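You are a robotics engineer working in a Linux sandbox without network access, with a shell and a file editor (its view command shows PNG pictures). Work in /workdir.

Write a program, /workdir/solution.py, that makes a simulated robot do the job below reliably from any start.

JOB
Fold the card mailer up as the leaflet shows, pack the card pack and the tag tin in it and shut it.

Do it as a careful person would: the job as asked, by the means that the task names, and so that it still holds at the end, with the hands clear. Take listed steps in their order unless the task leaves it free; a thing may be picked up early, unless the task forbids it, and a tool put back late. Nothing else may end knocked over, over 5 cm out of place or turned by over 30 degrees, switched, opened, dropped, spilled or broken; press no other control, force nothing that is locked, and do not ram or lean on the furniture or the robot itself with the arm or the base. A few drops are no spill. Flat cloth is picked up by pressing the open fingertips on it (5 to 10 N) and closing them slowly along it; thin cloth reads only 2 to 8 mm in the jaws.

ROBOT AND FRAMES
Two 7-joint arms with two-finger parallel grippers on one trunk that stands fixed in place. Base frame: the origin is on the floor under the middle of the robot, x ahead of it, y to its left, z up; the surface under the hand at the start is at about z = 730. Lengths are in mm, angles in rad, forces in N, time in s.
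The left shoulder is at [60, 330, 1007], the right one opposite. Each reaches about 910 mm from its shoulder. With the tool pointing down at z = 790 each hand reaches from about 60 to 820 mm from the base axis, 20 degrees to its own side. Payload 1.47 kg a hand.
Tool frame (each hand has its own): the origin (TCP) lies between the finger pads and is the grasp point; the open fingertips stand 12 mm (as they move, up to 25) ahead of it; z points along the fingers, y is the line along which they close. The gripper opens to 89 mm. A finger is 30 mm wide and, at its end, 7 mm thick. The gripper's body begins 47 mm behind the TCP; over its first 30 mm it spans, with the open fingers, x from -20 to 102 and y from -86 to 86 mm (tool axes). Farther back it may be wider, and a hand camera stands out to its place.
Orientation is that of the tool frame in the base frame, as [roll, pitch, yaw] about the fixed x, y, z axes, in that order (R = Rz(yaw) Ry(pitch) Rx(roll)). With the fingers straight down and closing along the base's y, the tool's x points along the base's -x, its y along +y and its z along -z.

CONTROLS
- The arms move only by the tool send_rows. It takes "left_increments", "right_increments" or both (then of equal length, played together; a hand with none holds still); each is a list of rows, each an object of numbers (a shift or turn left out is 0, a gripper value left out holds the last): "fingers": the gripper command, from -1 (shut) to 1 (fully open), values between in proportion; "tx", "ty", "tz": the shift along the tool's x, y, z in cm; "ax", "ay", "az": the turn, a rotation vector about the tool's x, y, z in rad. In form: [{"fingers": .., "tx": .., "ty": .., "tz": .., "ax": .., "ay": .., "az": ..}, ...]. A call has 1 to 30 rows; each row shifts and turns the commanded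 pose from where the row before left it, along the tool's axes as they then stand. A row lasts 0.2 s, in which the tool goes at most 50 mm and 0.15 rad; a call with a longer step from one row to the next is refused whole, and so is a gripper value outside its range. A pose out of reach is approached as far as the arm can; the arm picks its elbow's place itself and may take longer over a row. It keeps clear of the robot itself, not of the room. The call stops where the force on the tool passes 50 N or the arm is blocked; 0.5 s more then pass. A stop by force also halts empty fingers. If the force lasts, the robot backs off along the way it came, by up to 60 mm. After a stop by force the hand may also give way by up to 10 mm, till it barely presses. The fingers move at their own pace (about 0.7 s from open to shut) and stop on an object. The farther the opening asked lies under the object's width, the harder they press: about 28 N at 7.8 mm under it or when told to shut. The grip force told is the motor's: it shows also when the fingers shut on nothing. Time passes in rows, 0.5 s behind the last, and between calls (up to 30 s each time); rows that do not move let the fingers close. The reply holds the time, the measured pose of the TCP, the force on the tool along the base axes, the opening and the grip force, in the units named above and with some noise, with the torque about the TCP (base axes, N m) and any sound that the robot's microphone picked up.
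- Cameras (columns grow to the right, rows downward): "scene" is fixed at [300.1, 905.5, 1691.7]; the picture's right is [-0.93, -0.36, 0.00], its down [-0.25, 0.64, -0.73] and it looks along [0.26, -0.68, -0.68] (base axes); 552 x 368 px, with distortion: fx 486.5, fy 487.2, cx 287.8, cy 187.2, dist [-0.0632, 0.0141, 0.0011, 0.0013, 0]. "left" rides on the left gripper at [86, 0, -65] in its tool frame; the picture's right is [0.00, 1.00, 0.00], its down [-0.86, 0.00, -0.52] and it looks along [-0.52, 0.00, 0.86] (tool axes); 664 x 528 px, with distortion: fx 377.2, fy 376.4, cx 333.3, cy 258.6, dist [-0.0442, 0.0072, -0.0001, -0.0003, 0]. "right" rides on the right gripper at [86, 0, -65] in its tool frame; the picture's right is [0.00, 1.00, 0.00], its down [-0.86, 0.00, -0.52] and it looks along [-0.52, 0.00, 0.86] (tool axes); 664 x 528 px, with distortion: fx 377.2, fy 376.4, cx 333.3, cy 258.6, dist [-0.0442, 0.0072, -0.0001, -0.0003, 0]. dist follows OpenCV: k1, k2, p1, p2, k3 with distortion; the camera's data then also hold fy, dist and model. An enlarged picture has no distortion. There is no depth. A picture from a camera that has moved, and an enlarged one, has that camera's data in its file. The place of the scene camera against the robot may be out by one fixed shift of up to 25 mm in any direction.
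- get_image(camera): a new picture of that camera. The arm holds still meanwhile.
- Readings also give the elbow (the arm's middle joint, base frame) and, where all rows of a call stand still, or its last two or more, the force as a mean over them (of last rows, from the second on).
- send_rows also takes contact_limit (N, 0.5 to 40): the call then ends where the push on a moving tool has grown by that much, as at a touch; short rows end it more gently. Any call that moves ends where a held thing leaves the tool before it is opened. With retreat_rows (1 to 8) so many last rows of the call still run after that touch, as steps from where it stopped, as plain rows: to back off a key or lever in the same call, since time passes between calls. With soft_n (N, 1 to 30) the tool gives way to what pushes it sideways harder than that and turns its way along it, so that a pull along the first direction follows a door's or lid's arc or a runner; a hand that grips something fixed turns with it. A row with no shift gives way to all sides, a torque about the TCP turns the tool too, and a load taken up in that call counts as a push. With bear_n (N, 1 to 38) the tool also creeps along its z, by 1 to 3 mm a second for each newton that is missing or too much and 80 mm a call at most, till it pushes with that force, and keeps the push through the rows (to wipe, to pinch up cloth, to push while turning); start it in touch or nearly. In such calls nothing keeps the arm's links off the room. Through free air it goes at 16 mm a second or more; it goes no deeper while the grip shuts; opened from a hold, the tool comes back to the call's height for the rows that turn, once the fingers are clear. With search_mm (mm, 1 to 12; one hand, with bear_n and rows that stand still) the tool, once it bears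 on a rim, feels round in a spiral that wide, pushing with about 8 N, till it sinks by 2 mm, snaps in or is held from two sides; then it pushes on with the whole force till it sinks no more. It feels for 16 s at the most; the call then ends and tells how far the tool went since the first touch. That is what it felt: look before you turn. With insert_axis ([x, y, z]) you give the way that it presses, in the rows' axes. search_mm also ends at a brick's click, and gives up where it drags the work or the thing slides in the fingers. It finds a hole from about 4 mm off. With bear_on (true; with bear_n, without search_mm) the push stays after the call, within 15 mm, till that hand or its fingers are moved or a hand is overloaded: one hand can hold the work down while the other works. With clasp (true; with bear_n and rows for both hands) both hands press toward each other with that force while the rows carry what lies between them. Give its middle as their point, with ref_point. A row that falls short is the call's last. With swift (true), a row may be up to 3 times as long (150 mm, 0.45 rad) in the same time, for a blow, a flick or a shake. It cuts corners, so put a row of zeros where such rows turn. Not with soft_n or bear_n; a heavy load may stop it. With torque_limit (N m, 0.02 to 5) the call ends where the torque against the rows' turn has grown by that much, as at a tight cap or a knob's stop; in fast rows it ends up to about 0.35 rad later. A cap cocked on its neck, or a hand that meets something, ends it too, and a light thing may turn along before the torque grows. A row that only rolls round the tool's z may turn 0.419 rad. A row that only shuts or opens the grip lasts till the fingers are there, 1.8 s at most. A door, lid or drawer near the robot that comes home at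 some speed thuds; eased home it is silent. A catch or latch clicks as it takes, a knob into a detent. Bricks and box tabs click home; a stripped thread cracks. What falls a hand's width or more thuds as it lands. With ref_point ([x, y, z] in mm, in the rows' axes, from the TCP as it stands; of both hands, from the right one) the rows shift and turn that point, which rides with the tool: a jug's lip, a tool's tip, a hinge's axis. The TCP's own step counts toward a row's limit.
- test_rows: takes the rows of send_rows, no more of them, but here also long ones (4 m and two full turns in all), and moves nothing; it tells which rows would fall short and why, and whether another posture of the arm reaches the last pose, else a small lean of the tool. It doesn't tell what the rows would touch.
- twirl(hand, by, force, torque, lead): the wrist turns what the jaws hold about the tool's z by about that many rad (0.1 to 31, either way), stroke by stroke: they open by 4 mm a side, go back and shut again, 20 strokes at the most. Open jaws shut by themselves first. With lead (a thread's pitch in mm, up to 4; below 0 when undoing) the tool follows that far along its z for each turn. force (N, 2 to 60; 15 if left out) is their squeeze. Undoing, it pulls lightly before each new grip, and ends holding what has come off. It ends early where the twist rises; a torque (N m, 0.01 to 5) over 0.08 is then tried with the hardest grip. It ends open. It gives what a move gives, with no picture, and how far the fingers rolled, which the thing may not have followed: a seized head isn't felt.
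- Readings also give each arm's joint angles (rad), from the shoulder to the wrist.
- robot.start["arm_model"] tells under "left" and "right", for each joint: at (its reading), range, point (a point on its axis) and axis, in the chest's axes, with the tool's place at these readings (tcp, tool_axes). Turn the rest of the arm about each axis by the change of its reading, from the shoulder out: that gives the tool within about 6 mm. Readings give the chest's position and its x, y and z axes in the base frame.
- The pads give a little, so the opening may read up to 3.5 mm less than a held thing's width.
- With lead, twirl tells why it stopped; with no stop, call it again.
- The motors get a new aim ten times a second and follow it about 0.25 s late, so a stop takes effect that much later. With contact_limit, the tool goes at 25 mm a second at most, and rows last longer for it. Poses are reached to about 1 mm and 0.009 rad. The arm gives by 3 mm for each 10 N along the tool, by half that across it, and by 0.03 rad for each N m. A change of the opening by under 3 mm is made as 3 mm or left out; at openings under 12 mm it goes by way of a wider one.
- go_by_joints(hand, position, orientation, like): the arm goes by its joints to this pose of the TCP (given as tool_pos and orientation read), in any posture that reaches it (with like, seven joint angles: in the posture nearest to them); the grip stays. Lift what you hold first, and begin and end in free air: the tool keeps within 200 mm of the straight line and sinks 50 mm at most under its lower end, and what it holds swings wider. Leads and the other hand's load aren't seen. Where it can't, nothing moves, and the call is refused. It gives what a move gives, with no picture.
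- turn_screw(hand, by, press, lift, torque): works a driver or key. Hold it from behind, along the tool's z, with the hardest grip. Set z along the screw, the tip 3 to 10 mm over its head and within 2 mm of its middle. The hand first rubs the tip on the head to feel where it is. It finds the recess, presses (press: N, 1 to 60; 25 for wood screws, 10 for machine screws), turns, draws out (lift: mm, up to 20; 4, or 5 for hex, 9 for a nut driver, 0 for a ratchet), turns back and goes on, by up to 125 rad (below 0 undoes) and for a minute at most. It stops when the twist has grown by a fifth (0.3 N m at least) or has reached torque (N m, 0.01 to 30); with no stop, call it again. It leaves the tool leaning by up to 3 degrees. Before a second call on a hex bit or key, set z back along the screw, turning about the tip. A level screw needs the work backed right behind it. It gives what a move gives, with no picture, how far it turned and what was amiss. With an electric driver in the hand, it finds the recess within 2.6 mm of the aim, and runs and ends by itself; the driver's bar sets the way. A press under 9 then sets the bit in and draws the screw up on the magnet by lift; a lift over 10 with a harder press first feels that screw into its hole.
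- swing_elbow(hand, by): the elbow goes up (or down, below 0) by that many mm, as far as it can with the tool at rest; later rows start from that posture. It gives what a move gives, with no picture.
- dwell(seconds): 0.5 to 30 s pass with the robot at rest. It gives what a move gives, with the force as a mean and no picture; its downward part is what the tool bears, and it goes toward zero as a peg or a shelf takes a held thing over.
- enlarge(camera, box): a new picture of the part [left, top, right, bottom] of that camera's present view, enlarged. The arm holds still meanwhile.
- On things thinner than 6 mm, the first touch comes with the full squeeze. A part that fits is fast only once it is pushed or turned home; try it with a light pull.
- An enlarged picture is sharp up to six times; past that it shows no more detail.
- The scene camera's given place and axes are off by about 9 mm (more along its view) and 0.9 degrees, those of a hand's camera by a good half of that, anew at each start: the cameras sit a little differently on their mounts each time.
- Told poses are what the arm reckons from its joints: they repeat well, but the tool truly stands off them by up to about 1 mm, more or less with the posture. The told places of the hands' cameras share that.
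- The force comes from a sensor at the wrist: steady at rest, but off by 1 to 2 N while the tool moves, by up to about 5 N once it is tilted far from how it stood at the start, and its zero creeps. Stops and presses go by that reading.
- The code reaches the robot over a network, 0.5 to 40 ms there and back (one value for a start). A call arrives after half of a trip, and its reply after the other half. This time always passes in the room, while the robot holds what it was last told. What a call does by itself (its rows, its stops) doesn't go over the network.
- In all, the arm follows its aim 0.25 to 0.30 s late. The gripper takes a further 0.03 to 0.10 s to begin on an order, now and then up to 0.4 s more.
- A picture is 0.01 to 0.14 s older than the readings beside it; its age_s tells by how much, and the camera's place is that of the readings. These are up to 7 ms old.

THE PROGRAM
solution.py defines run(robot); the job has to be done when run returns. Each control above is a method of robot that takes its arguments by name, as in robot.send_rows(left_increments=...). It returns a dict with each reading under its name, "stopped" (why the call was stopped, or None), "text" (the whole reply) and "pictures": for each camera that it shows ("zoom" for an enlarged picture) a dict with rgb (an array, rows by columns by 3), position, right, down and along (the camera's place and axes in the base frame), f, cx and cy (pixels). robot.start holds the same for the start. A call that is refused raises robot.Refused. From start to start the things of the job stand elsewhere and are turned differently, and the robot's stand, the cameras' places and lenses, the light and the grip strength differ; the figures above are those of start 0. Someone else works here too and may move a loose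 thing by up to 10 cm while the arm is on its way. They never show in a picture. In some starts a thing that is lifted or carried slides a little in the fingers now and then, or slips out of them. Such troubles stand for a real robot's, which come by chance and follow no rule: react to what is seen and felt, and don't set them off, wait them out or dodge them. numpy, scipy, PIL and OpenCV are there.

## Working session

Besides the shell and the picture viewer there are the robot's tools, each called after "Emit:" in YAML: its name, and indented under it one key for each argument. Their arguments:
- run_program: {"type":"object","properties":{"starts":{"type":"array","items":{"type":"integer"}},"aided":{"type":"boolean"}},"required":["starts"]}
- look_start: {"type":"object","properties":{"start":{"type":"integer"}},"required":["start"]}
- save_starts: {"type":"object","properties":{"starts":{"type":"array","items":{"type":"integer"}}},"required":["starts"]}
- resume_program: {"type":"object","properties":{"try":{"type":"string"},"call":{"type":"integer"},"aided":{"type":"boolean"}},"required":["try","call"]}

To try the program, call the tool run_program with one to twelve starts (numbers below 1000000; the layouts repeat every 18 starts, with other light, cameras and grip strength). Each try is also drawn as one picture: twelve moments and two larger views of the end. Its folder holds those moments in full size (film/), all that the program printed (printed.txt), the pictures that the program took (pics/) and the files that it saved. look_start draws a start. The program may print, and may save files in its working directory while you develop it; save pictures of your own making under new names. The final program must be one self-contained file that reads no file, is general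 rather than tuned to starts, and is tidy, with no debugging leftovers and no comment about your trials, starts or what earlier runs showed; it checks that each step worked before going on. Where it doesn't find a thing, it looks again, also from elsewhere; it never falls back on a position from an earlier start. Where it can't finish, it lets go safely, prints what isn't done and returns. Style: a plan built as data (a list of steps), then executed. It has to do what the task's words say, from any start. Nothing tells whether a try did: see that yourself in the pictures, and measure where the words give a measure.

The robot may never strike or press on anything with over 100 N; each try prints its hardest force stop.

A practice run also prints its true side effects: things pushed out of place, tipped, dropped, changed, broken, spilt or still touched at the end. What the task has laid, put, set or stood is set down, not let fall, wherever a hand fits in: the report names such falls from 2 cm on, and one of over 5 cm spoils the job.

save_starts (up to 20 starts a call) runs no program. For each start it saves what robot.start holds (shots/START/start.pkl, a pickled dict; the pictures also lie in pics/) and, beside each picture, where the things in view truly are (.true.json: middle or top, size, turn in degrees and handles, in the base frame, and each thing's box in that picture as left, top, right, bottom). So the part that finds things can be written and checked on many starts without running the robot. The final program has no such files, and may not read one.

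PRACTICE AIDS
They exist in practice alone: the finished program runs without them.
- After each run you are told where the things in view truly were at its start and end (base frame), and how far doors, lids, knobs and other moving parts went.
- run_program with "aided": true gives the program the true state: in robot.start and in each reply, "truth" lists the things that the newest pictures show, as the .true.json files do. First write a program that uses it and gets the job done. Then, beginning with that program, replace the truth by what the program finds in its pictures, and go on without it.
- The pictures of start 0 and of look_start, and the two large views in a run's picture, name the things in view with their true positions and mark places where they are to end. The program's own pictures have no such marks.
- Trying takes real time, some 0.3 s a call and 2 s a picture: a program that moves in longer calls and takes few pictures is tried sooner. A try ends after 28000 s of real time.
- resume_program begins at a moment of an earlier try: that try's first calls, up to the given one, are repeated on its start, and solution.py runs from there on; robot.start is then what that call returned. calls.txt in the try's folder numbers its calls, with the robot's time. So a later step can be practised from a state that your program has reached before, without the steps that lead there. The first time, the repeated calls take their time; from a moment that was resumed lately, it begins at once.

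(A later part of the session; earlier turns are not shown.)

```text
truly, parts that move: card mailer left wall top turns from 90 (shut) to 0 (open) degrees: 0 at the start, -0.8 to 99.5 on the way, 82.3 at the end; card mailer left outer wall turns from 90 (shut) to 0 (open) degrees: 0 at the start, -0.8 to 90.4 on the way, 89.6 at the end; card mailer left inner wall turns from 90 (shut) to 0 (open) degrees: 0 at the start, 0 to 108.7 on the way, 97 at the end; card mailer right wall top turns from 90 (shut) to 0 (open) degrees: 0 at the start, -0.7 to 98.9 on the way, 81.7 at the end; card mailer right inner wall turns from 90 (shut) to 0 (open) degrees: 0 at the start, -0.1 to 108.9 on the way, 97.6 at the end; card mailer right outer wall turns from 90 (shut) to 0 (open) degrees: 0 at the start, -0.1 to 90.4 on the way, 89.6 at the end; card mailer left back ear turns from 90 (shut) to 0 (open) degrees: 0 at the start, -78.8 to 171.9 on the way, 89.6 at the end; card mailer right front ear turns from 90 (shut) to 0 (open) degrees: -0 at the start, -23.2 to 172 on the way, 89.5 at the end
The mailer is folded, packed and shut.

start 9006: the program ran to its end; ended at 773 s after 459 calls; force stops 0; side effects: none; picture: runs/047_start9006/film.png
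truly, at the start (base frame, mm): card mailer middle [398.0, 33.0, 731.0], turned -108.0 degrees; card pack middle [469.0, 413.0, 739.0], turned 10.0 degrees; card mailer inside top [402.0, 32.0, 733.0], turned -108.0 degrees; tag tin middle [519.0, -232.0, 739.0], turned -112.0 degrees; card mailer left inner wall middle [462.0, 227.0, 731.0], turned to 0.0 degrees (shut 90.0, open 0.0); card mailer left wall top middle [451.0, 194.0, 731.0], turned to 0.0 degrees (shut 90.0, open 0.0); card mailer right back ear middle [445.0, -117.0, 731.0], turned to 0.0 degrees (shut 90.0, open 0.0); card mailer left outer wall middle [440.0, 161.0, 731.0], turned to 0.0 degrees (shut 90.0, open 0.0); card mailer right lid wing middle [538.0, -135.0, 731.0], turned to 0.0 degrees (shut 90.0, open 0.0); card mailer left back ear middle [525.0, 125.0, 731.0], turned to 0.0 degrees (shut 90.0, open 0.0); card mailer back wall middle [486.0, 4.0, 731.0], turned to -0.0 degrees (shut 90.0, open 0.0); card mailer right outer wall middle [356.0, -95.0, 731.0], turned to 0.0 degrees (shut 90.0, open 0.0); card mailer left front ear middle [351.0, 183.0, 731.0], turned to -0.0 degrees (shut 90.0, open 0.0); card mailer lid middle [573.0, -25.0, 731.0], turned to 0.0 degrees (shut 90.0, open 0.0); card mailer right wall top middle [345.0, -128.0, 731.0], turned to 0.0 degrees (shut 90.0, open 0.0); card mailer right inner wall middle [334.0, -161.0, 731.0], turned to 0.0 degrees (shut 90.0, open 0.0)
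truly, at the end (base frame, mm): card mailer left wall top middle [428.0, 151.0, 795.0], turned to 82.6 degrees (shut 90.0, open 0.0); card mailer right wall top middle [442.0, -49.0, 795.0], turned to 81.9 degrees (shut 90.0, open 0.0); card mailer left front ear middle [394.0, 148.0, 762.0], turned to 89.5 degrees (shut 90.0, open 0.0); card mailer right front ear middle [408.0, -51.0, 762.0], turned to 89.5 degrees (shut 90.0, open 0.0); card mailer left lid wing middle [429.0, 143.0, 769.0], turned to 89.1 degrees (shut 90.0, open 0.0); card mailer left outer wall middle [428.0, 154.0, 763.0], turned to 89.6 degrees (shut 90.0, open 0.0); card mailer left inner wall middle [429.0, 147.0, 764.0], turned to 96.7 degrees (shut 90.0, open 0.0); card mailer right lid wing middle [442.0, -40.0, 769.0], turned to 91.9 degrees (shut 90.0, open 0.0); card mailer right inner wall middle [442.0, -45.0, 764.0], turned to 97.4 degrees (shut 90.0, open 0.0); card mailer right outer wall middle [443.0, -52.0, 763.0], turned to 89.6 degrees (shut 90.0, open 0.0); card mailer lid middle [436.0, 51.0, 792.0], turned to 91.0 degrees (shut 90.0, open 0.0); card mailer front wall middle [374.0, 47.0, 763.0], turned to 89.2 degrees (shut 90.0, open 0.0); card mailer tuck flap middle [377.0, 47.0, 762.0], turned to 88.6 degrees (shut 90.0, open 0.0); card mailer back wall middle [496.0, 55.0, 763.0], turned to 91.2 degrees (shut 90.0, open 0.0)
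truly, parts that move: card mailer left inner wall turns from 90 (shut) to 0 (open) degrees: 0 at the start, 0 to 109.2 on the way, 96.7 at the end; card mailer left wall top turns from 90 (shut) to 0 (open) degrees: 0 at the start, -0.8 to 98.9 on the way, 82.6 at the end; card mailer right back ear turns from 90 (shut) to 0 (open) degrees: 0 at the start, -78.1 to 172 on the way, 89.6 at the end; card mailer left outer wall turns from 90 (shut) to 0 (open) degrees: 0 at the start, -2.1 to 90.4 on the way, 89.6 at the end; card mailer right lid wing turns from 90 (shut) to 0 (open) degrees: 0 at the start, -13 to 169.3 on the way, 91.9 at the end; card mailer left back ear turns from 90 (shut) to 0 (open) degrees: 0 at the start, -78.1 to 171.6 on the way, 89.6 at the end; card mailer back wall turns from 90 (shut) to 0 (open) degrees: -0 at the start, -0.5 to 162.8 on the way, 91.2 at the end; card mailer right outer wall turns from 90 (shut) to 0 (open) degrees: 0 at the start, 0 to 90.4 on the way, 89.6 at the end
The mailer is folded, packed and shut.

start 9007: the program ran to its end; ended at 892 s after 526 calls; force stops 0; side effects: none; picture: runs/047_start9007/film.png
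truly, at the start (base frame, mm): card mailer middle [446.0, 112.0, 731.0], turned -118.0 degrees; card pack middle [486.0, 425.0, 739.0], turned -139.0 degrees; card mailer inside top [449.0, 110.0, 733.0], turned -118.0 degrees; tag tin middle [549.0, -181.0, 739.0], turned -90.0 degrees; leaf pane middle [493.0, 692.0, 739.0], turned -94.0 degrees; leaf pane middle [496.0, 608.0, 739.0], turned 0.0 degrees
truly, at the end (base frame, mm): card mailer right wall top middle [429.0, -13.0, 795.0], turned to 81.7 degrees (shut 90.0, open 0.0); card mailer left wall top middle [429.0, 187.0, 795.0], turned to 82.0 degrees (shut 90.0, open 0.0); card mailer right front ear middle [395.0, -13.0, 762.0], turned to 89.5 degrees (shut 90.0, open 0.0); card mailer left front ear middle [394.0, 187.0, 762.0], turned to 89.5 degrees (shut 90.0, open 0.0); card mailer right lid wing middle [429.0, -5.0, 769.0], turned to 89.1 degrees (shut 90.0, open 0.0); card mailer left lid wing middle [429.0, 178.0, 769.0], turned to 91.8 degrees (shut 90.0, open 0.0); card mailer right inner wall middle [429.0, -9.0, 764.0], turned to 97.6 degrees (shut 90.0, open 0.0); card mailer right outer wall middle [429.0, -16.0, 763.0], turned to 89.6 degrees (shut 90.0, open 0.0); card mailer left outer wall middle [429.0, 191.0, 763.0], turned to 89.6 degrees (shut 90.0, open 0.0); card mailer left inner wall middle [429.0, 183.0, 764.0], turned to 97.3 degrees (shut 90.0, open 0.0); card mailer lid middle [429.0, 87.0, 792.0], turned to 91.0 degrees (shut 90.0, open 0.0); card mailer front wall middle [367.0, 87.0, 763.0], turned to 89.2 degrees (shut 90.0, open 0.0); card mailer tuck flap middle [370.0, 87.0, 762.0], turned to 88.6 degrees (shut 90.0, open 0.0); card mailer back wall middle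 [490.0, 87.0, 763.0], turned to 91.2 degrees (shut 90.0, open 0.0)
truly, parts that move: card mailer right inner wall turns from 90 (shut) to 0 (open) degrees: 0 at the start, -0.1 to 109.3 on the way, 97.6 at the end; card mailer right wall top turns from 90 (shut) to 0 (open) degrees: 0 at the start, -0.8 to 99.1 on the way, 81.7 at the end; card mailer right outer wall turns from 90 (shut) to 0 (open) degrees: 0 at the start, 0 to 90.4 on the way, 89.6 at the end; card mailer right back ear turns from 90 (shut) to 0 (open) degrees: 0 at the start, -78.6 to 171.9 on the way, 89.6 at the end; card mailer right front ear turns from 90 (shut) to 0 (open) degrees: -0 at the start, -28.3 to 172 on the way, 89.5 at the end; card mailer right lid wing turns from 90 (shut) to 0 (open) degrees: 0 at the start, -12.5 to 172 on the way, 89.1 at the end; card mailer front wall turns from 90 (shut) to 0 (open) degrees: 0 at the start, -4 to 148.7 on the way, 89.2 at the end; card mailer left front ear turns from 90 (shut) to 0 (open) degrees: -0 at the start, -28.3 to 172 on the way, 89.5 at the end
The mailer is folded, packed and shut.

start 9008: the program ran to its end; ended at 779 s after 462 calls; force stops 0; side effects: none; picture: runs/047_start9008/film.png
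truly, at the start (base frame, mm): card mailer middle [482.0, -89.0, 731.0], turned -60.0 degrees; card pack middle [531.0, 279.0, 739.0], turned -155.0 degrees; card mailer inside top [486.0, -87.0, 733.0], turned -60.0 degrees; tag tin middle [502.0, -366.0, 739.0], turned -100.0 degrees; card mailer left inner wall middle [379.0, 87.0, 731.0], turned to 0.0 degrees (shut 90.0, open 0.0); card mailer left wall top middle [397.0, 58.0, 731.0], turned to 0.0 degrees (shut 90.0, open 0.0); card mailer left back ear middle [497.0, 67.0, 731.0], turned to 0.0 degrees (shut 90.0, open 0.0); card mailer left outer wall middle [414.0, 28.0, 731.0], turned to 0.0 degrees (shut 90.0, open 0.0); card mailer left lid wing middle [584.0, 104.0, 731.0], turned to 0.0 degrees (shut 90.0, open 0.0); card mailer right front ear middle [467.0, -245.0, 731.0], turned to -0.0 degrees (shut 90.0, open 0.0); card mailer front wall middle [402.0, -136.0, 731.0], turned to 0.0 degrees (shut 90.0, open 0.0); card mailer left front ear middle [339.0, -25.0, 731.0], turned to -0.0 degrees (shut 90.0, open 0.0); card mailer right outer wall middle [550.0, -205.0, 731.0], turned to 0.0 degrees (shut 90.0, open 0.0); card mailer back wall middle [563.0, -42.0, 731.0], turned to -0.0 degrees (shut 90.0, open 0.0); card mailer right wall top middle [568.0, -236.0, 731.0], turned to 0.0 degrees (shut 90.0, open 0.0); card mailer right inner wall middle [585.0, -265.0, 731.0], turned to 0.0 degrees (shut 90.0, open 0.0)
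truly, at the end (base frame, mm): card mailer right wall top middle [430.0, -123.0, 795.0], turned to 82.4 degrees (shut 90.0, open 0.0); card mailer left wall top middle [430.0, 77.0, 795.0], turned to 82.1 degrees (shut 90.0, open 0.0); card mailer right front ear middle [395.0, -123.0, 762.0], turned to 89.5 degrees (shut 90.0, open 0.0); card mailer left front ear middle [395.0, 77.0, 762.0], turned to 89.5 degrees (shut 90.0, open 0.0); card mailer right lid wing middle [430.0, -115.0, 769.0], turned to 90.2 degrees (shut 90.0, open 0.0); card mailer left lid wing middle [430.0, 70.0, 769.0], turned to 89.1 degrees (shut 90.0, open 0.0); card mailer right outer wall middle [430.0, -126.0, 763.0], turned to 89.6 degrees (shut 90.0, open 0.0); card mailer right inner wall middle [430.0, -119.0, 764.0], turned to 96.8 degrees (shut 90.0, open 0.0); card mailer left outer wall middle [430.0, 81.0, 763.0], turned to 89.6 degrees (shut 90.0, open 0.0); card mailer left inner wall middle [430.0, 74.0, 764.0], turned to 97.2 degrees (shut 90.0, open 0.0); card mailer lid middle [430.0, -23.0, 792.0], turned to 91.0 degrees (shut 90.0, open 0.0); card mailer front wall middle [368.0, -23.0, 763.0], turned to 89.2 degrees (shut 90.0, open 0.0); card mailer tuck flap middle [371.0, -23.0, 762.0], turned to 88.6 degrees (shut 90.0, open 0.0); card mailer back wall middle [491.0, -23.0, 763.0], turned to 91.2 degrees (shut 90.0, open 0.0)
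truly, parts that move: card mailer left inner wall turns from 90 (shut) to 0 (open) degrees: 0 at the start, 0 to 109.1 on the way, 97.2 at the end; card mailer left wall top turns from 90 (shut) to 0 (open) degrees: 0 at the start, -0.8 to 99 on the way, 82.1 at the end; card mailer left back ear turns from 90 (shut) to 0 (open) degrees: 0 at the start, -78.8 to 171.4 on the way, 89.6 at the end; card mailer left outer wall turns from 90 (shut) to 0 (open) degrees: 0 at the start, -3 to 90.4 on the way, 89.6 at the end; card mailer left lid wing turns from 90 (shut) to 0 (open) degrees: 0 at the start, -12.8 to 169.4 on the way, 89.1 at the end; card mailer right front ear turns from 90 (shut) to 0 (open) degrees: -0 at the start, -28.9 to 172 on the way, 89.5 at the end; card mailer front wall turns from 90 (shut) to 0 (open) degrees: 0 at the start, -4.1 to 149.3 on the way, 89.2 at the end; card mailer left front ear turns from 90 (shut) to 0 (open) degrees: -0 at the start, -28.9 to 172 on the way, 89.5 at the end
The mailer is folded, packed and shut.

start 9010: the program ran to its end; ended at 872 s after 518 calls; force stops 0; side effects: none; picture: runs/047_start9010/film.png
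truly, at the start (base frame, mm): card mailer middle [539.0, -70.0, 731.0], turned 31.0 degrees; card pack middle [564.0, 295.0, 739.0], turned 13.0 degrees; card mailer inside top [537.0, -66.0, 733.0], turned 31.0 degrees; tag tin middle [530.0, -338.0, 739.0], turned -90.0 degrees; card mailer lid middle [444.0, 88.0, 731.0], turned to 0.0 degrees (shut 90.0, open 0.0); card mailer tuck flap middle [399.0, 164.0, 731.0], turned to -0.0 degrees (shut 90.0, open 0.0); card mailer right lid wing middle [542.0, 149.0, 731.0], turned to 0.0 degrees (shut 90.0, open 0.0); card mailer left wall top middle [393.0, -157.0, 731.0], turned to 0.0 degrees (shut 90.0, open 0.0); card mailer back wall middle [491.0, 10.0, 731.0], turned to -0.0 degrees (shut 90.0, open 0.0); card mailer left inner wall middle [364.0, -175.0, 731.0], turned to 0.0 degrees (shut 90.0, open 0.0); card mailer left outer wall middle [423.0, -139.0, 731.0], turned to 0.0 degrees (shut 90.0, open 0.0); card mailer left front ear middle [477.0, -214.0, 731.0], turned to -0.0 degrees (shut 90.0, open 0.0); card mailer left lid wing middle [345.0, 30.0, 731.0], turned to 0.0 degrees (shut 90.0, open 0.0); card mailer right back ear middle [601.0, 74.0, 731.0], turned to 0.0 degrees (shut 90.0, open 0.0); card mailer left back ear middle [383.0, -57.0, 731.0], turned to 0.0 degrees (shut 90.0, open 0.0); card mailer front wall middle [587.0, -149.0, 731.0], turned to 0.0 degrees (shut 90.0, open 0.0)
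truly, at the end (base frame, mm): card mailer left wall top middle [434.0, 112.0, 795.0], turned to 83.0 degrees (shut 90.0, open 0.0); card mailer right wall top middle [445.0, -88.0, 795.0], turned to 82.0 degrees (shut 90.0, open 0.0); card mailer left front ear middle [399.0, 110.0, 762.0], turned to 89.5 degrees (shut 90.0, open 0.0); card mailer right front ear middle [410.0, -90.0, 762.0], turned to 89.5 degrees (shut 90.0, open 0.0); card mailer left lid wing middle [434.0, 104.0, 769.0], turned to 89.1 degrees (shut 90.0, open 0.0); card mailer left outer wall middle [433.0, 115.0, 763.0], turned to 89.6 degrees (shut 90.0, open 0.0); card mailer left inner wall middle [434.0, 108.0, 764.0], turned to 96.3 degrees (shut 90.0, open 0.0); card mailer right lid wing middle [444.0, -80.0, 769.0], turned to 89.1 degrees (shut 90.0, open 0.0); card mailer right inner wall middle [444.0, -84.0, 764.0], turned to 97.2 degrees (shut 90.0, open 0.0); card mailer right outer wall middle [445.0, -92.0, 763.0], turned to 89.6 degrees (shut 90.0, open 0.0); card mailer lid middle [439.0, 12.0, 792.0], turned to 91.0 degrees (shut 90.0, open 0.0); card mailer front wall middle [377.0, 8.0, 763.0], turned to 89.2 degrees (shut 90.0, open 0.0); card mailer tuck flap middle [380.0, 8.0, 762.0], turned to 88.6 degrees (shut 90.0, open 0.0); card mailer back wall middle [500.0, 15.0, 763.0], turned to 91.2 degrees (shut 90.0, open 0.0)
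truly, parts that move: card mailer lid turns from 90 (shut) to 0 (open) degrees: 0 at the start, -1.5 to 91 on the way, 91 at the end; card mailer tuck flap turns from 90 (shut) to 0 (open) degrees: -0 at the start, -0.4 to 114.7 on the way, 88.6 at the end; card mailer right lid wing turns from 90 (shut) to 0 (open) degrees: 0 at the start, -12.7 to 168.9 on the way, 89.1 at the end; card mailer left wall top turns from 90 (shut) to 0 (open) degrees: 0 at the start, -0.8 to 99.4 on the way, 83 at the end; card mailer back wall turns from 90 (shut) to 0 (open) degrees: -0 at the start, -0.8 to 162.9 on the way, 91.2 at the end; card mailer left inner wall turns from 90 (shut) to 0 (open) degrees: 0 at the start, 0 to 109.2 on the way, 96.3 at the end; card mailer left outer wall turns from 90 (shut) to 0 (open) degrees: 0 at the start, -1.8 to 90.4 on the way, 89.6 at the end; card mailer left front ear turns from 90 (shut) to 0 (open) degrees: -0 at the start, -30.5 to 172 on the way, 89.5 at the end
The mailer is folded, packed and shut.

start 9013: the program ran to its end; ended at 780 s after 457 calls; force stops 0; side effects: none; picture: runs/047_start9013/film.png
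truly, at the start (base frame, mm): card mailer middle [449.0, 48.0, 731.0], turned -62.0 degrees; card pack middle [517.0, 356.0, 739.0], turned -13.0 degrees; card mailer inside top [453.0, 50.0, 733.0], turned -62.0 degrees; tag tin middle [513.0, -232.0, 739.0], turned -79.0 degrees; card mailer left back ear middle [470.0, 204.0, 731.0], turned to 0.0 degrees (shut 90.0, open 0.0); card mailer left lid wing middle [559.0, 238.0, 731.0], turned to 0.0 degrees (shut 90.0, open 0.0); card mailer right front ear middle [429.0, -107.0, 731.0], turned to -0.0 degrees (shut 90.0, open 0.0); card mailer left wall top middle [369.0, 198.0, 731.0], turned to 0.0 degrees (shut 90.0, open 0.0); card mailer left outer wall middle [386.0, 168.0, 731.0], turned to 0.0 degrees (shut 90.0, open 0.0); card mailer left inner wall middle [353.0, 229.0, 731.0], turned to 0.0 degrees (shut 90.0, open 0.0); card mailer right wall top middle [530.0, -101.0, 731.0], turned to 0.0 degrees (shut 90.0, open 0.0); card mailer right inner wall middle [546.0, -132.0, 731.0], turned to 0.0 degrees (shut 90.0, open 0.0); card mailer right outer wall middle [513.0, -71.0, 731.0], turned to 0.0 degrees (shut 90.0, open 0.0); card mailer back wall middle [532.0, 92.0, 731.0], turned to -0.0 degrees (shut 90.0, open 0.0); card mailer lid middle [612.0, 135.0, 731.0], turned to -0.0 degrees (shut 90.0, open 0.0); card mailer front wall middle [368.0, 5.0, 731.0], turned to 0.0 degrees (shut 90.0, open 0.0)
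truly, at the end (base frame, mm): card mailer left wall top middle [422.0, 151.0, 795.0], turned to 82.3 degrees (shut 90.0, open 0.0); card mailer right wall top middle [434.0, -49.0, 795.0], turned to 83.1 degrees (shut 90.0, open 0.0); card mailer left front ear middle [388.0, 149.0, 762.0], turned to 89.5 degrees (shut 90.0, open 0.0); card mailer right front ear middle [400.0, -51.0, 762.0], turned to 89.5 degrees (shut 90.0, open 0.0); card mailer left lid wing middle [423.0, 143.0, 769.0], turned to 90.9 degrees (shut 90.0, open 0.0); card mailer left outer wall middle [422.0, 154.0, 763.0], turned to 89.6 degrees (shut 90.0, open 0.0); card mailer left inner wall middle [423.0, 147.0, 764.0], turned to 97.0 degrees (shut 90.0, open 0.0); card mailer right lid wing middle [434.0, -41.0, 769.0], turned to 89.1 degrees (shut 90.0, open 0.0); card mailer right inner wall middle [434.0, -45.0, 764.0], turned to 96.2 degrees (shut 90.0, open 0.0); card mailer right outer wall middle [434.0, -52.0, 763.0], turned to 89.6 degrees (shut 90.0, open 0.0); card mailer lid middle [428.0, 51.0, 792.0], turned to 91.0 degrees (shut 90.0, open 0.0); card mailer front wall middle [366.0, 48.0, 763.0], turned to 89.2 degrees (shut 90.0, open 0.0); card mailer tuck flap middle [369.0, 48.0, 762.0], turned to 88.6 degrees (shut 90.0, open 0.0); card mailer back wall middle [489.0, 55.0, 763.0], turned to 91.2 degrees (shut 90.0, open 0.0)
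truly, parts that move: card mailer left back ear turns from 90 (shut) to 0 (open) degrees: 0 at the start, -78.7 to 170.3 on the way, 89.6 at the end; card mailer left lid wing turns from 90 (shut) to 0 (open) degrees: 0 at the start, -12.5 to 172 on the way, 90.9 at the end; card mailer right front ear turns from 90 (shut) to 0 (open) degrees: -0 at the start, -29.6 to 172 on the way, 89.5 at the end; card mailer left wall top turns from 90 (shut) to 0 (open) degrees: 0 at the start, -0.8 to 99.5 on the way, 82.3 at the end; card mailer left outer wall turns from 90 (shut) to 0 (open) degrees: 0 at the start, -1.6 to 90.4 on the way, 89.6 at the end; card mailer left inner wall turns from 90 (shut) to 0 (open) degrees: 0 at the start, 0 to 108.9 on the way, 97 at the end; card mailer right wall top turns from 90 (shut) to 0 (open) degrees: 0 at the start, -0.7 to 98.1 on the way, 83.1 at the end; card mailer right inner wall turns from 90 (shut) to 0 (open) degrees: 0 at the start, -0.1 to 109.1 on the way, 96.2 at the end
The mailer is folded, packed and shut.

start 9021: the program ran to its end; ended at 775 s after 449 calls; force stops 0; side effects: none; picture: runs/047_start9021/film.png
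truly, at the start (base frame, mm): card mailer middle [460.0, 53.0, 731.0], turned -94.0 degrees; card pack middle [536.0, 424.0, 739.0], turned -73.0 degrees; card mailer inside top [464.0, 53.0, 733.0], turned -94.0 degrees; tag tin middle [560.0, -211.0, 739.0], turned -87.0 degrees; card mailer right outer wall middle [449.0, -82.0, 731.0], turned to 0.0 degrees (shut 90.0, open 0.0); card mailer right wall top middle [447.0, -117.0, 731.0], turned to 0.0 degrees (shut 90.0, open 0.0); card mailer right inner wall middle [444.0, -151.0, 731.0], turned to 0.0 degrees (shut 90.0, open 0.0); card mailer right back ear middle [541.0, -81.0, 731.0], turned to 0.0 degrees (shut 90.0, open 0.0); card mailer right front ear middle [359.0, -67.0, 731.0], turned to -0.0 degrees (shut 90.0, open 0.0); card mailer back wall middle [553.0, 46.0, 731.0], turned to -0.0 degrees (shut 90.0, open 0.0); card mailer front wall middle [367.0, 60.0, 731.0], turned to 0.0 degrees (shut 90.0, open 0.0); card mailer right lid wing middle [636.0, -76.0, 731.0], turned to 0.0 degrees (shut 90.0, open 0.0); card mailer left inner wall middle [475.0, 256.0, 731.0], turned to 0.0 degrees (shut 90.0, open 0.0); card mailer left wall top middle [473.0, 222.0, 731.0], turned to 0.0 degrees (shut 90.0, open 0.0); card mailer lid middle [644.0, 39.0, 731.0], turned to -0.0 degrees (shut 90.0, open 0.0); card mailer left outer wall middle [470.0, 187.0, 731.0], turned to 0.0 degrees (shut 90.0, open 0.0)
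truly, at the end (base frame, mm): card mailer left wall top middle [428.0, 165.0, 795.0], turned to 82.0 degrees (shut 90.0, open 0.0); card mailer right wall top middle [429.0, -36.0, 795.0], turned to 82.2 degrees (shut 90.0, open 0.0); card mailer left front ear middle [393.0, 165.0, 762.0], turned to 89.5 degrees (shut 90.0, open 0.0); card mailer right front ear middle [395.0, -36.0, 762.0], turned to 89.5 degrees (shut 90.0, open 0.0); card mailer left lid wing middle [428.0, 156.0, 769.0], turned to 91.1 degrees (shut 90.0, open 0.0); card mailer right lid wing middle [430.0, -28.0, 769.0], turned to 89.1 degrees (shut 90.0, open 0.0); card mailer left outer wall middle [428.0, 168.0, 763.0], turned to 89.6 degrees (shut 90.0, open 0.0); card mailer left inner wall middle [428.0, 161.0, 764.0], turned to 97.3 degrees (shut 90.0, open 0.0); card mailer right outer wall middle [429.0, -39.0, 763.0], turned to 89.6 degrees (shut 90.0, open 0.0); card mailer right inner wall middle [429.0, -32.0, 764.0], turned to 97.1 degrees (shut 90.0, open 0.0); card mailer lid middle [429.0, 65.0, 792.0], turned to 91.0 degrees (shut 90.0, open 0.0); card mailer front wall middle [367.0, 64.0, 763.0], turned to 89.2 degrees (shut 90.0, open 0.0); card mailer tuck flap middle [370.0, 64.0, 762.0], turned to 88.6 degrees (shut 90.0, open 0.0); card mailer back wall middle [489.0, 65.0, 763.0], turned to 91.2 degrees (shut 90.0, open 0.0)
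truly, parts that move: card mailer right outer wall turns from 90 (shut) to 0 (open) degrees: 0 at the start, -0.1 to 90.1 on the way, 89.6 at the end; card mailer right wall top turns from 90 (shut) to 0 (open) degrees: 0 at the start, -0.8 to 98.7 on the way, 82.2 at the end; card mailer right inner wall turns from 90 (shut) to 0 (open) degrees: 0 at the start, -0.1 to 108.8 on the way, 97.1 at the end; card mailer right back ear turns from 90 (shut) to 0 (open) degrees: 0 at the start, -78.8 to 171.8 on the way, 89.6 at the end; card mailer right front ear turns from 90 (shut) to 0 (open) degrees: -0 at the start, -24.4 to 171.9 on the way, 89.5 at the end; card mailer back wall turns from 90 (shut) to 0 (open) degrees: -0 at the start, -0.7 to 163.2 on the way, 91.2 at the end; card mailer front wall turns from 90 (shut) to 0 (open) degrees: 0 at the start, -4.1 to 147 on the way, 89.2 at the end; card mailer right lid wing turns from 90 (shut) to 0 (open) degrees: 0 at the start, -12.7 to 167.9 on the way, 89.1 at the end
The mailer is folded, packed and shut.

start 9023: the program ran to its end; ended at 821 s after 473 calls; force stops 0; side effects: none; picture: runs/047_start9023/film.png
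truly, at the start (base frame, mm): card mailer middle [555.0, -3.0, 731.0], turned -101.0 degrees; card pack middle [596.0, 290.0, 739.0], turned 56.0 degrees; card mailer inside top [559.0, -4.0, 733.0], turned -101.0 degrees; tag tin middle [633.0, -329.0, 739.0], turned -86.0 degrees; card mailer right front ear middle [441.0, -111.0, 731.0], turned to -0.0 degrees (shut 90.0, open 0.0); card mailer right wall top middle [523.0, -170.0, 731.0], turned to 0.0 degrees (shut 90.0, open 0.0); card mailer right outer wall middle [530.0, -136.0, 731.0], turned to 0.0 degrees (shut 90.0, open 0.0); card mailer right inner wall middle [517.0, -203.0, 731.0], turned to 0.0 degrees (shut 90.0, open 0.0); card mailer left front ear middle [489.0, 139.0, 731.0], turned to -0.0 degrees (shut 90.0, open 0.0); card mailer front wall middle [464.0, 15.0, 731.0], turned to 0.0 degrees (shut 90.0, open 0.0); card mailer right back ear middle [621.0, -145.0, 731.0], turned to 0.0 degrees (shut 90.0, open 0.0); card mailer left outer wall middle [580.0, 130.0, 731.0], turned to 0.0 degrees (shut 90.0, open 0.0); card mailer left wall top middle [587.0, 164.0, 731.0], turned to 0.0 degrees (shut 90.0, open 0.0); card mailer left inner wall middle [594.0, 198.0, 731.0], turned to 0.0 degrees (shut 90.0, open 0.0); card mailer back wall middle [647.0, -21.0, 731.0], turned to -0.0 degrees (shut 90.0, open 0.0); card mailer left back ear middle [669.0, 105.0, 731.0], turned to 0.0 degrees (shut 90.0, open 0.0)
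truly, at the end (base frame, mm): card mailer left wall top middle [480.0, 106.0, 795.0], turned to 82.5 degrees (shut 90.0, open 0.0); card mailer right wall top middle [483.0, -94.0, 795.0], turned to 82.8 degrees (shut 90.0, open 0.0); card mailer left front ear middle [446.0, 106.0, 762.0], turned to 89.5 degrees (shut 90.0, open 0.0); card mailer right front ear middle [448.0, -95.0, 762.0], turned to 89.5 degrees (shut 90.0, open 0.0); card mailer left lid wing middle [481.0, 96.0, 769.0], turned to 93.8 degrees (shut 90.0, open 0.0); card mailer right lid wing middle [483.0, -86.0, 769.0], turned to 89.1 degrees (shut 90.0, open 0.0); card mailer left outer wall middle [480.0, 109.0, 763.0], turned to 89.6 degrees (shut 90.0, open 0.0); card mailer left inner wall middle [480.0, 102.0, 764.0], turned to 96.8 degrees (shut 90.0, open 0.0); card mailer right outer wall middle [483.0, -98.0, 763.0], turned to 89.6 degrees (shut 90.0, open 0.0); card mailer right inner wall middle [482.0, -90.0, 764.0], turned to 96.5 degrees (shut 90.0, open 0.0); card mailer lid middle [482.0, 6.0, 792.0], turned to 91.4 degrees (shut 90.0, open 0.0); card mailer front wall middle [419.0, 5.0, 763.0], turned to 89.6 degrees (shut 90.0, open 0.0); card mailer tuck flap middle [422.0, 5.0, 762.0], turned to 88.2 degrees (shut 90.0, open 0.0); card mailer back wall middle [542.0, 7.0, 763.0], turned to 90.8 degrees (shut 90.0, open 0.0)
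truly, parts that move: card mailer right front ear turns from 90 (shut) to 0 (open) degrees: -0 at the start, -30.6 to 172 on the way, 89.5 at the end; card mailer right wall top turns from 90 (shut) to 0 (open) degrees: 0 at the start, -0.7 to 98.8 on the way, 82.8 at the end; card mailer right outer wall turns from 90 (shut) to 0 (open) degrees: 0 at the start, 0 to 90.4 on the way, 89.6 at the end; card mailer right inner wall turns from 90 (shut) to 0 (open) degrees: 0 at the start, -0.1 to 109.6 on the way, 96.5 at the end; card mailer left front ear turns from 90 (shut) to 0 (open) degrees: -0 at the start, -30.6 to 172 on the way, 89.5 at the end; card mailer front wall turns from 90 (shut) to 0 (open) degrees: 0 at the start, -4.2 to 149.6 on the way, 89.6 at the end; card mailer right back ear turns from 90 (shut) to 0 (open) degrees: 0 at the start, -78.8 to 172 on the way, 89.6 at the end; card mailer left outer wall turns from 90 (shut) to 0 (open) degrees: 0 at the start, -2 to 90.4 on the way, 89.6 at the end
pack the tag tin: the tag tin slipped from the fingers
The mailer is folded, packed and shut.

start 9030: the program ran to its end; ended at 821 s after 473 calls; force stops 0; side effects: none; picture: runs/047_start9030/film.png
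truly, at the start (base frame, mm): card mailer middle [573.0, -30.0, 731.0], turned -81.0 degrees; card pack middle [652.0, 276.0, 739.0], turned 18.0 degrees; card mailer inside top [577.0, -30.0, 733.0], turned -81.0 degrees; tag tin middle [661.0, -371.0, 739.0], turned -88.0 degrees; card mailer left front ear middle [463.0, 81.0, 731.0], turned to -0.0 degrees (shut 90.0, open 0.0); card mailer left wall top middle [547.0, 138.0, 731.0], turned to 0.0 degrees (shut 90.0, open 0.0); card mailer left inner wall middle [542.0, 171.0, 731.0], turned to 0.0 degrees (shut 90.0, open 0.0); card mailer left outer wall middle [552.0, 103.0, 731.0], turned to 0.0 degrees (shut 90.0, open 0.0); card mailer front wall middle [482.0, -45.0, 731.0], turned to 0.0 degrees (shut 90.0, open 0.0); card mailer left back ear middle [644.0, 110.0, 731.0], turned to 0.0 degrees (shut 90.0, open 0.0); card mailer back wall middle [665.0, -16.0, 731.0], turned to -0.0 degrees (shut 90.0, open 0.0); card mailer left lid wing middle [739.0, 113.0, 731.0], turned to 0.0 degrees (shut 90.0, open 0.0); card mailer right front ear middle [503.0, -170.0, 731.0], turned to -0.0 degrees (shut 90.0, open 0.0); card mailer right outer wall middle [594.0, -164.0, 731.0], turned to 0.0 degrees (shut 90.0, open 0.0); card mailer lid middle [756.0, -2.0, 731.0], turned to -0.0 degrees (shut 90.0, open 0.0)
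truly, at the end (base frame, mm): card mailer right wall top middle [481.0, -129.0, 795.0], turned to 82.0 degrees (shut 90.0, open 0.0); card mailer left wall top middle [484.0, 72.0, 795.0], turned to 82.5 degrees (shut 90.0, open 0.0); card mailer right front ear middle [446.0, -128.0, 762.0], turned to 89.5 degrees (shut 90.0, open 0.0); card mailer left front ear middle [450.0, 72.0, 762.0], turned to 89.5 degrees (shut 90.0, open 0.0); card mailer right lid wing middle [481.0, -120.0, 769.0], turned to 90.7 degrees (shut 90.0, open 0.0); card mailer left lid wing middle [484.0, 63.0, 769.0], turned to 92.2 degrees (shut 90.0, open 0.0); card mailer right outer wall middle [481.0, -132.0, 763.0], turned to 89.6 degrees (shut 90.0, open 0.0); card mailer right inner wall middle [481.0, -125.0, 764.0], turned to 97.3 degrees (shut 90.0, open 0.0); card mailer left outer wall middle [484.0, 75.0, 763.0], turned to 89.6 degrees (shut 90.0, open 0.0); card mailer left inner wall middle [484.0, 68.0, 764.0], turned to 96.8 degrees (shut 90.0, open 0.0); card mailer lid middle [483.0, -28.0, 792.0], turned to 91.0 degrees (shut 90.0, open 0.0); card mailer front wall middle [420.0, -27.0, 763.0], turned to 89.2 degrees (shut 90.0, open 0.0); card mailer tuck flap middle [423.0, -27.0, 762.0], turned to 88.6 degrees (shut 90.0, open 0.0); card mailer back wall middle [543.0, -30.0, 763.0], turned to 91.2 degrees (shut 90.0, open 0.0)
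truly, parts that move: card mailer left front ear turns from 90 (shut) to 0 (open) degrees: -0 at the start, -28.6 to 172 on the way, 89.5 at the end; card mailer left wall top turns from 90 (shut) to 0 (open) degrees: 0 at the start, -0.8 to 98.9 on the way, 82.5 at the end; card mailer left inner wall turns from 90 (shut) to 0 (open) degrees: 0 at the start, 0 to 109.4 on the way, 96.8 at the end; card mailer left outer wall turns from 90 (shut) to 0 (open) degrees: 0 at the start, -0.4 to 90.4 on the way, 89.6 at the end; card mailer front wall turns from 90 (shut) to 0 (open) degrees: 0 at the start, -3.9 to 148.9 on the way, 89.2 at the end; card mailer left back ear turns from 90 (shut) to 0 (open) degrees: 0 at the start, -78.8 to 172 on the way, 89.6 at the end; card mailer back wall turns from 90 (shut) to 0 (open) degrees: -0 at the start, -0.6 to 163.1 on the way, 91.2 at the end; card mailer left lid wing turns from 90 (shut) to 0 (open) degrees: 0 at the start, -12.7 to 170.3 on the way, 92.2 at the end
The mailer is folded, packed and shut.

start 9034: the program ran to its end; ended at 794 s after 479 calls; force stops 1, the hardest at 50 N; side effects: none; picture: runs/047_start9034/film.png
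truly, at the start (base frame, mm): card mailer middle [482.0, 66.0, 731.0], turned -96.0 degrees; card pack middle [598.0, 388.0, 739.0], turned -116.0 degrees; card mailer inside top [486.0, 66.0, 733.0], turned -96.0 degrees; tag tin middle [616.0, -249.0, 739.0], turned -62.0 degrees; card mailer left wall top middle [499.0, 235.0, 731.0], turned to 0.0 degrees (shut 90.0, open 0.0); card mailer left inner wall middle [502.0, 269.0, 731.0], turned to 0.0 degrees (shut 90.0, open 0.0); card mailer left outer wall middle [495.0, 200.0, 731.0], turned to 0.0 degrees (shut 90.0, open 0.0); card mailer left front ear middle [403.0, 202.0, 731.0], turned to -0.0 degrees (shut 90.0, open 0.0); card mailer left back ear middle [586.0, 184.0, 731.0], turned to 0.0 degrees (shut 90.0, open 0.0); card mailer front wall middle [390.0, 75.0, 731.0], turned to 0.0 degrees (shut 90.0, open 0.0); card mailer right front ear middle [379.0, -52.0, 731.0], turned to -0.0 degrees (shut 90.0, open 0.0); card mailer right wall top middle [466.0, -103.0, 731.0], turned to 0.0 degrees (shut 90.0, open 0.0); card mailer right outer wall middle [469.0, -68.0, 731.0], turned to 0.0 degrees (shut 90.0, open 0.0); card mailer right inner wall middle [463.0, -137.0, 731.0], turned to 0.0 degrees (shut 90.0, open 0.0); card mailer back wall middle [575.0, 57.0, 731.0], turned to -0.0 degrees (shut 90.0, open 0.0); card mailer left lid wing middle [678.0, 163.0, 731.0], turned to 0.0 degrees (shut 90.0, open 0.0)
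truly, at the end (base frame, mm): card mailer left wall top middle [428.0, 128.0, 795.0], turned to 82.3 degrees (shut 90.0, open 0.0); card mailer right wall top middle [435.0, -73.0, 795.0], turned to 82.2 degrees (shut 90.0, open 0.0); card mailer left front ear middle [394.0, 127.0, 762.0], turned to 89.5 degrees (shut 90.0, open 0.0); card mailer right front ear middle [400.0, -74.0, 762.0], turned to 89.5 degrees (shut 90.0, open 0.0); card mailer left lid wing middle [428.0, 120.0, 769.0], turned to 89.1 degrees (shut 90.0, open 0.0); card mailer right lid wing middle [435.0, -64.0, 769.0], turned to 91.5 degrees (shut 90.0, open 0.0); card mailer left outer wall middle [428.0, 131.0, 763.0], turned to 89.6 degrees (shut 90.0, open 0.0); card mailer left inner wall middle [428.0, 124.0, 764.0], turned to 97.0 degrees (shut 90.0, open 0.0); card mailer right inner wall middle [435.0, -69.0, 764.0], turned to 97.1 degrees (shut 90.0, open 0.0); card mailer right outer wall middle [435.0, -76.0, 763.0], turned to 89.6 degrees (shut 90.0, open 0.0); card mailer lid middle [432.0, 28.0, 792.0], turned to 91.0 degrees (shut 90.0, open 0.0); card mailer front wall middle [369.0, 26.0, 763.0], turned to 89.2 degrees (shut 90.0, open 0.0); card mailer tuck flap middle [372.0, 26.0, 762.0], turned to 88.6 degrees (shut 90.0, open 0.0); card mailer back wall middle [492.0, 30.0, 763.0], turned to 91.2 degrees (shut 90.0, open 0.0)
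truly, parts that move: card mailer left wall top turns from 90 (shut) to 0 (open) degrees: 0 at the start, -0.8 to 98.8 on the way, 82.3 at the end; card mailer left inner wall turns from 90 (shut) to 0 (open) degrees: 0 at the start, 0 to 109.5 on the way, 97 at the end; card mailer left outer wall turns from 90 (shut) to 0 (open) degrees: 0 at the start, -0.6 to 90.4 on the way, 89.6 at the end; card mailer left front ear turns from 90 (shut) to 0 (open) degrees: -0 at the start, -18.4 to 171.3 on the way, 89.5 at the end; card mailer left back ear turns from 90 (shut) to 0 (open) degrees: 0 at the start, -78.2 to 171.9 on the way, 89.6 at the end; card mailer front wall turns from 90 (shut) to 0 (open) degrees: 0 at the start, -4.2 to 145 on the way, 89.2 at the end; card mailer right front ear turns from 90 (shut) to 0 (open) degrees: -0 at the start, -18.4 to 172 on the way, 89.5 at the end; card mailer right wall top turns from 90 (shut) to 0 (open) degrees: 0 at the start, -0.7 to 99 on the way, 82.2 at the end
The mailer is folded, packed and shut.
```

```bash
cd /workdir; cat > /tmp/sheet.py <<'E'
import cv2,glob,numpy as np,sys
rows=[]
for d in sorted(glob.glob(f'/workdir/runs/{sys.argv[1]}_start*')):
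    L=sorted(glob.glob(d+'/pics/*_left.png'))
    a=cv2.imread(L[-2])[90:440,10:400]; b=cv2.imread(L[-1])[90:440,10:400]
    t=np.hstack([cv2.resize(x,(260,233),interpolation=cv2.INTER_AREA) for x in (a,b)])
    cv2.putText(t,d.split('start')[-1],(4,18),0,0.6,(0,0,255),2); rows.append(t)
while len(rows)%3: rows.append(rows[0]*0)
cv2.imwrite('/tmp/a.png',np.vstack([np.hstack(rows[i:i+3]) for i in range(0,len(rows),3)]))
E
python3 /tmp/sheet.py 047; for s in 9007 9034 9013; do echo $s $(ls runs/047_start$s/pics/*.png | xargs -n1 basename | sed 's/.png//; s/_left/l/; s/_right/r/'); done
```

```text
9007 000l 000r 000_scene 005l 006r 013l 014r 023l 024r 033l 034r 043l 044r 053l 054r 063l 064r 097l 098r 130l 131r 171l 172r 209l 210r 215l 216r 251l 252r 278l 279r 301l 302r 327l 328r 352l 353r 401l 402r 446l 447r 450l 463l 464r 468r 481l 482r 505l 506r 527l 528r 548l 549r 579l 580r
9034 000l 000r 000_scene 003l 004r 011l 012r 020l 021r 030l 031r 040l 041r 050l 051r 084l 085r 118l 119r 158l 159r 193l 194r 222l 223r 247l 248r 273l 274r 297l 298r 345l 346r 394l 395r 398l 412l 413r 416r 430l 431r 454l 455r 476l 477r 496l 497r 528l 529r
9013 000l 000r 000_scene 003l 004r 011l 012r 022l 023r 032l 033r 067l 068r 101l 102r 142l 143r 181l 182r 211l 212r 235l 236r 261l 262r 285l 286r 331l 332r 375l 376r 379l 393l 394r 397r 411l 412r 435l 436r 456l 457r 476l 477r 508l 509r
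```

View /tmp/a.png

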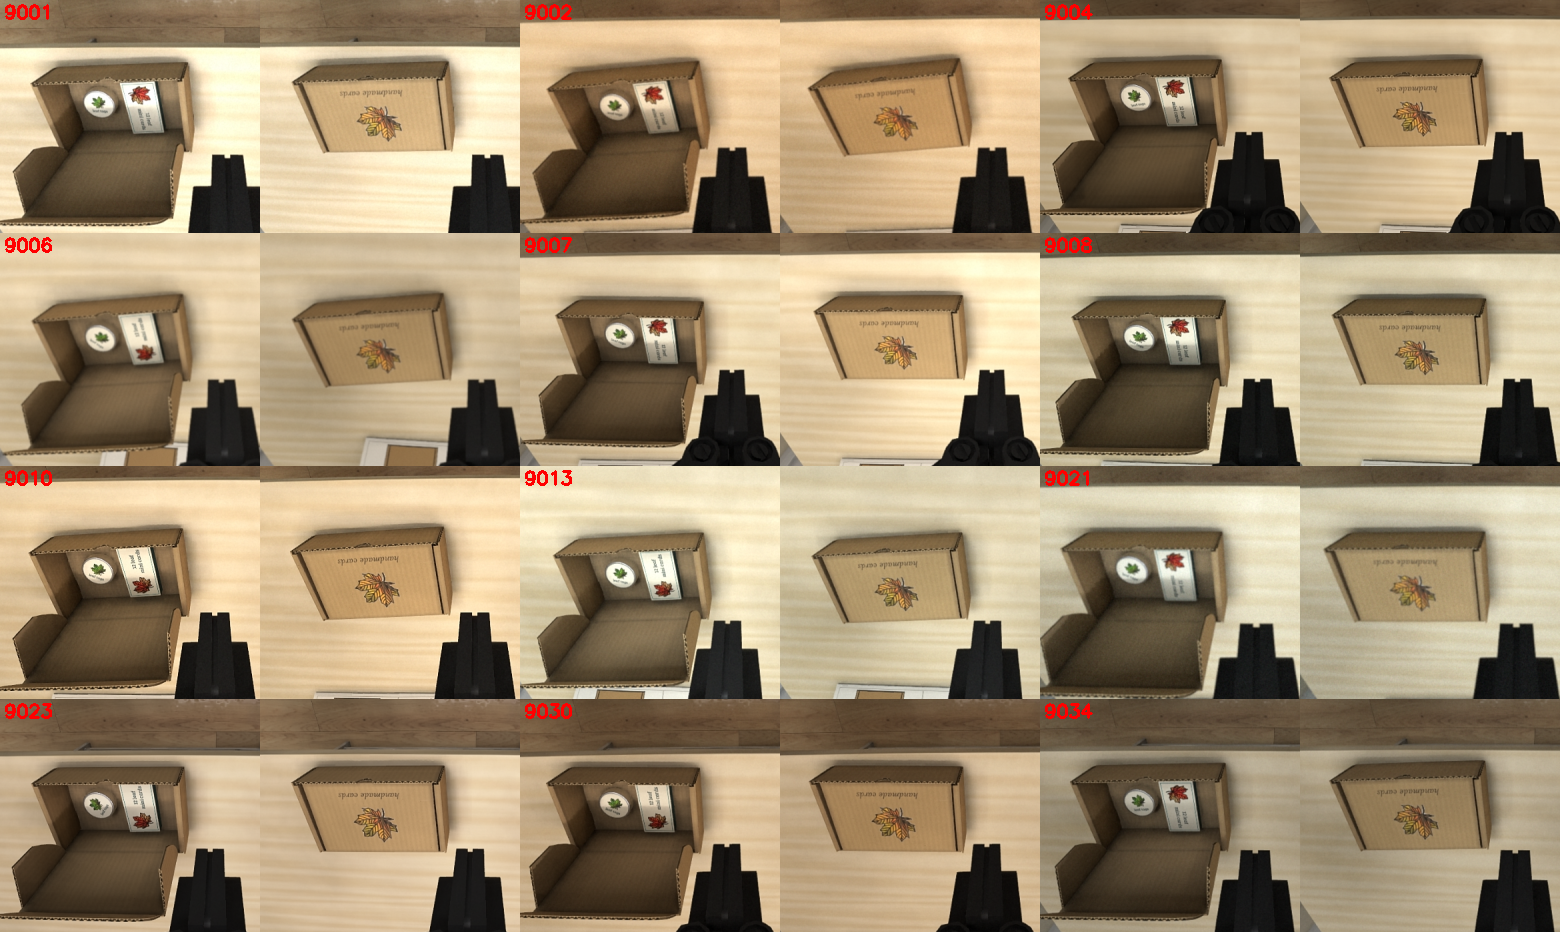

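```bash
cd /workdir; dev/mk
```

```text
(no output)
```

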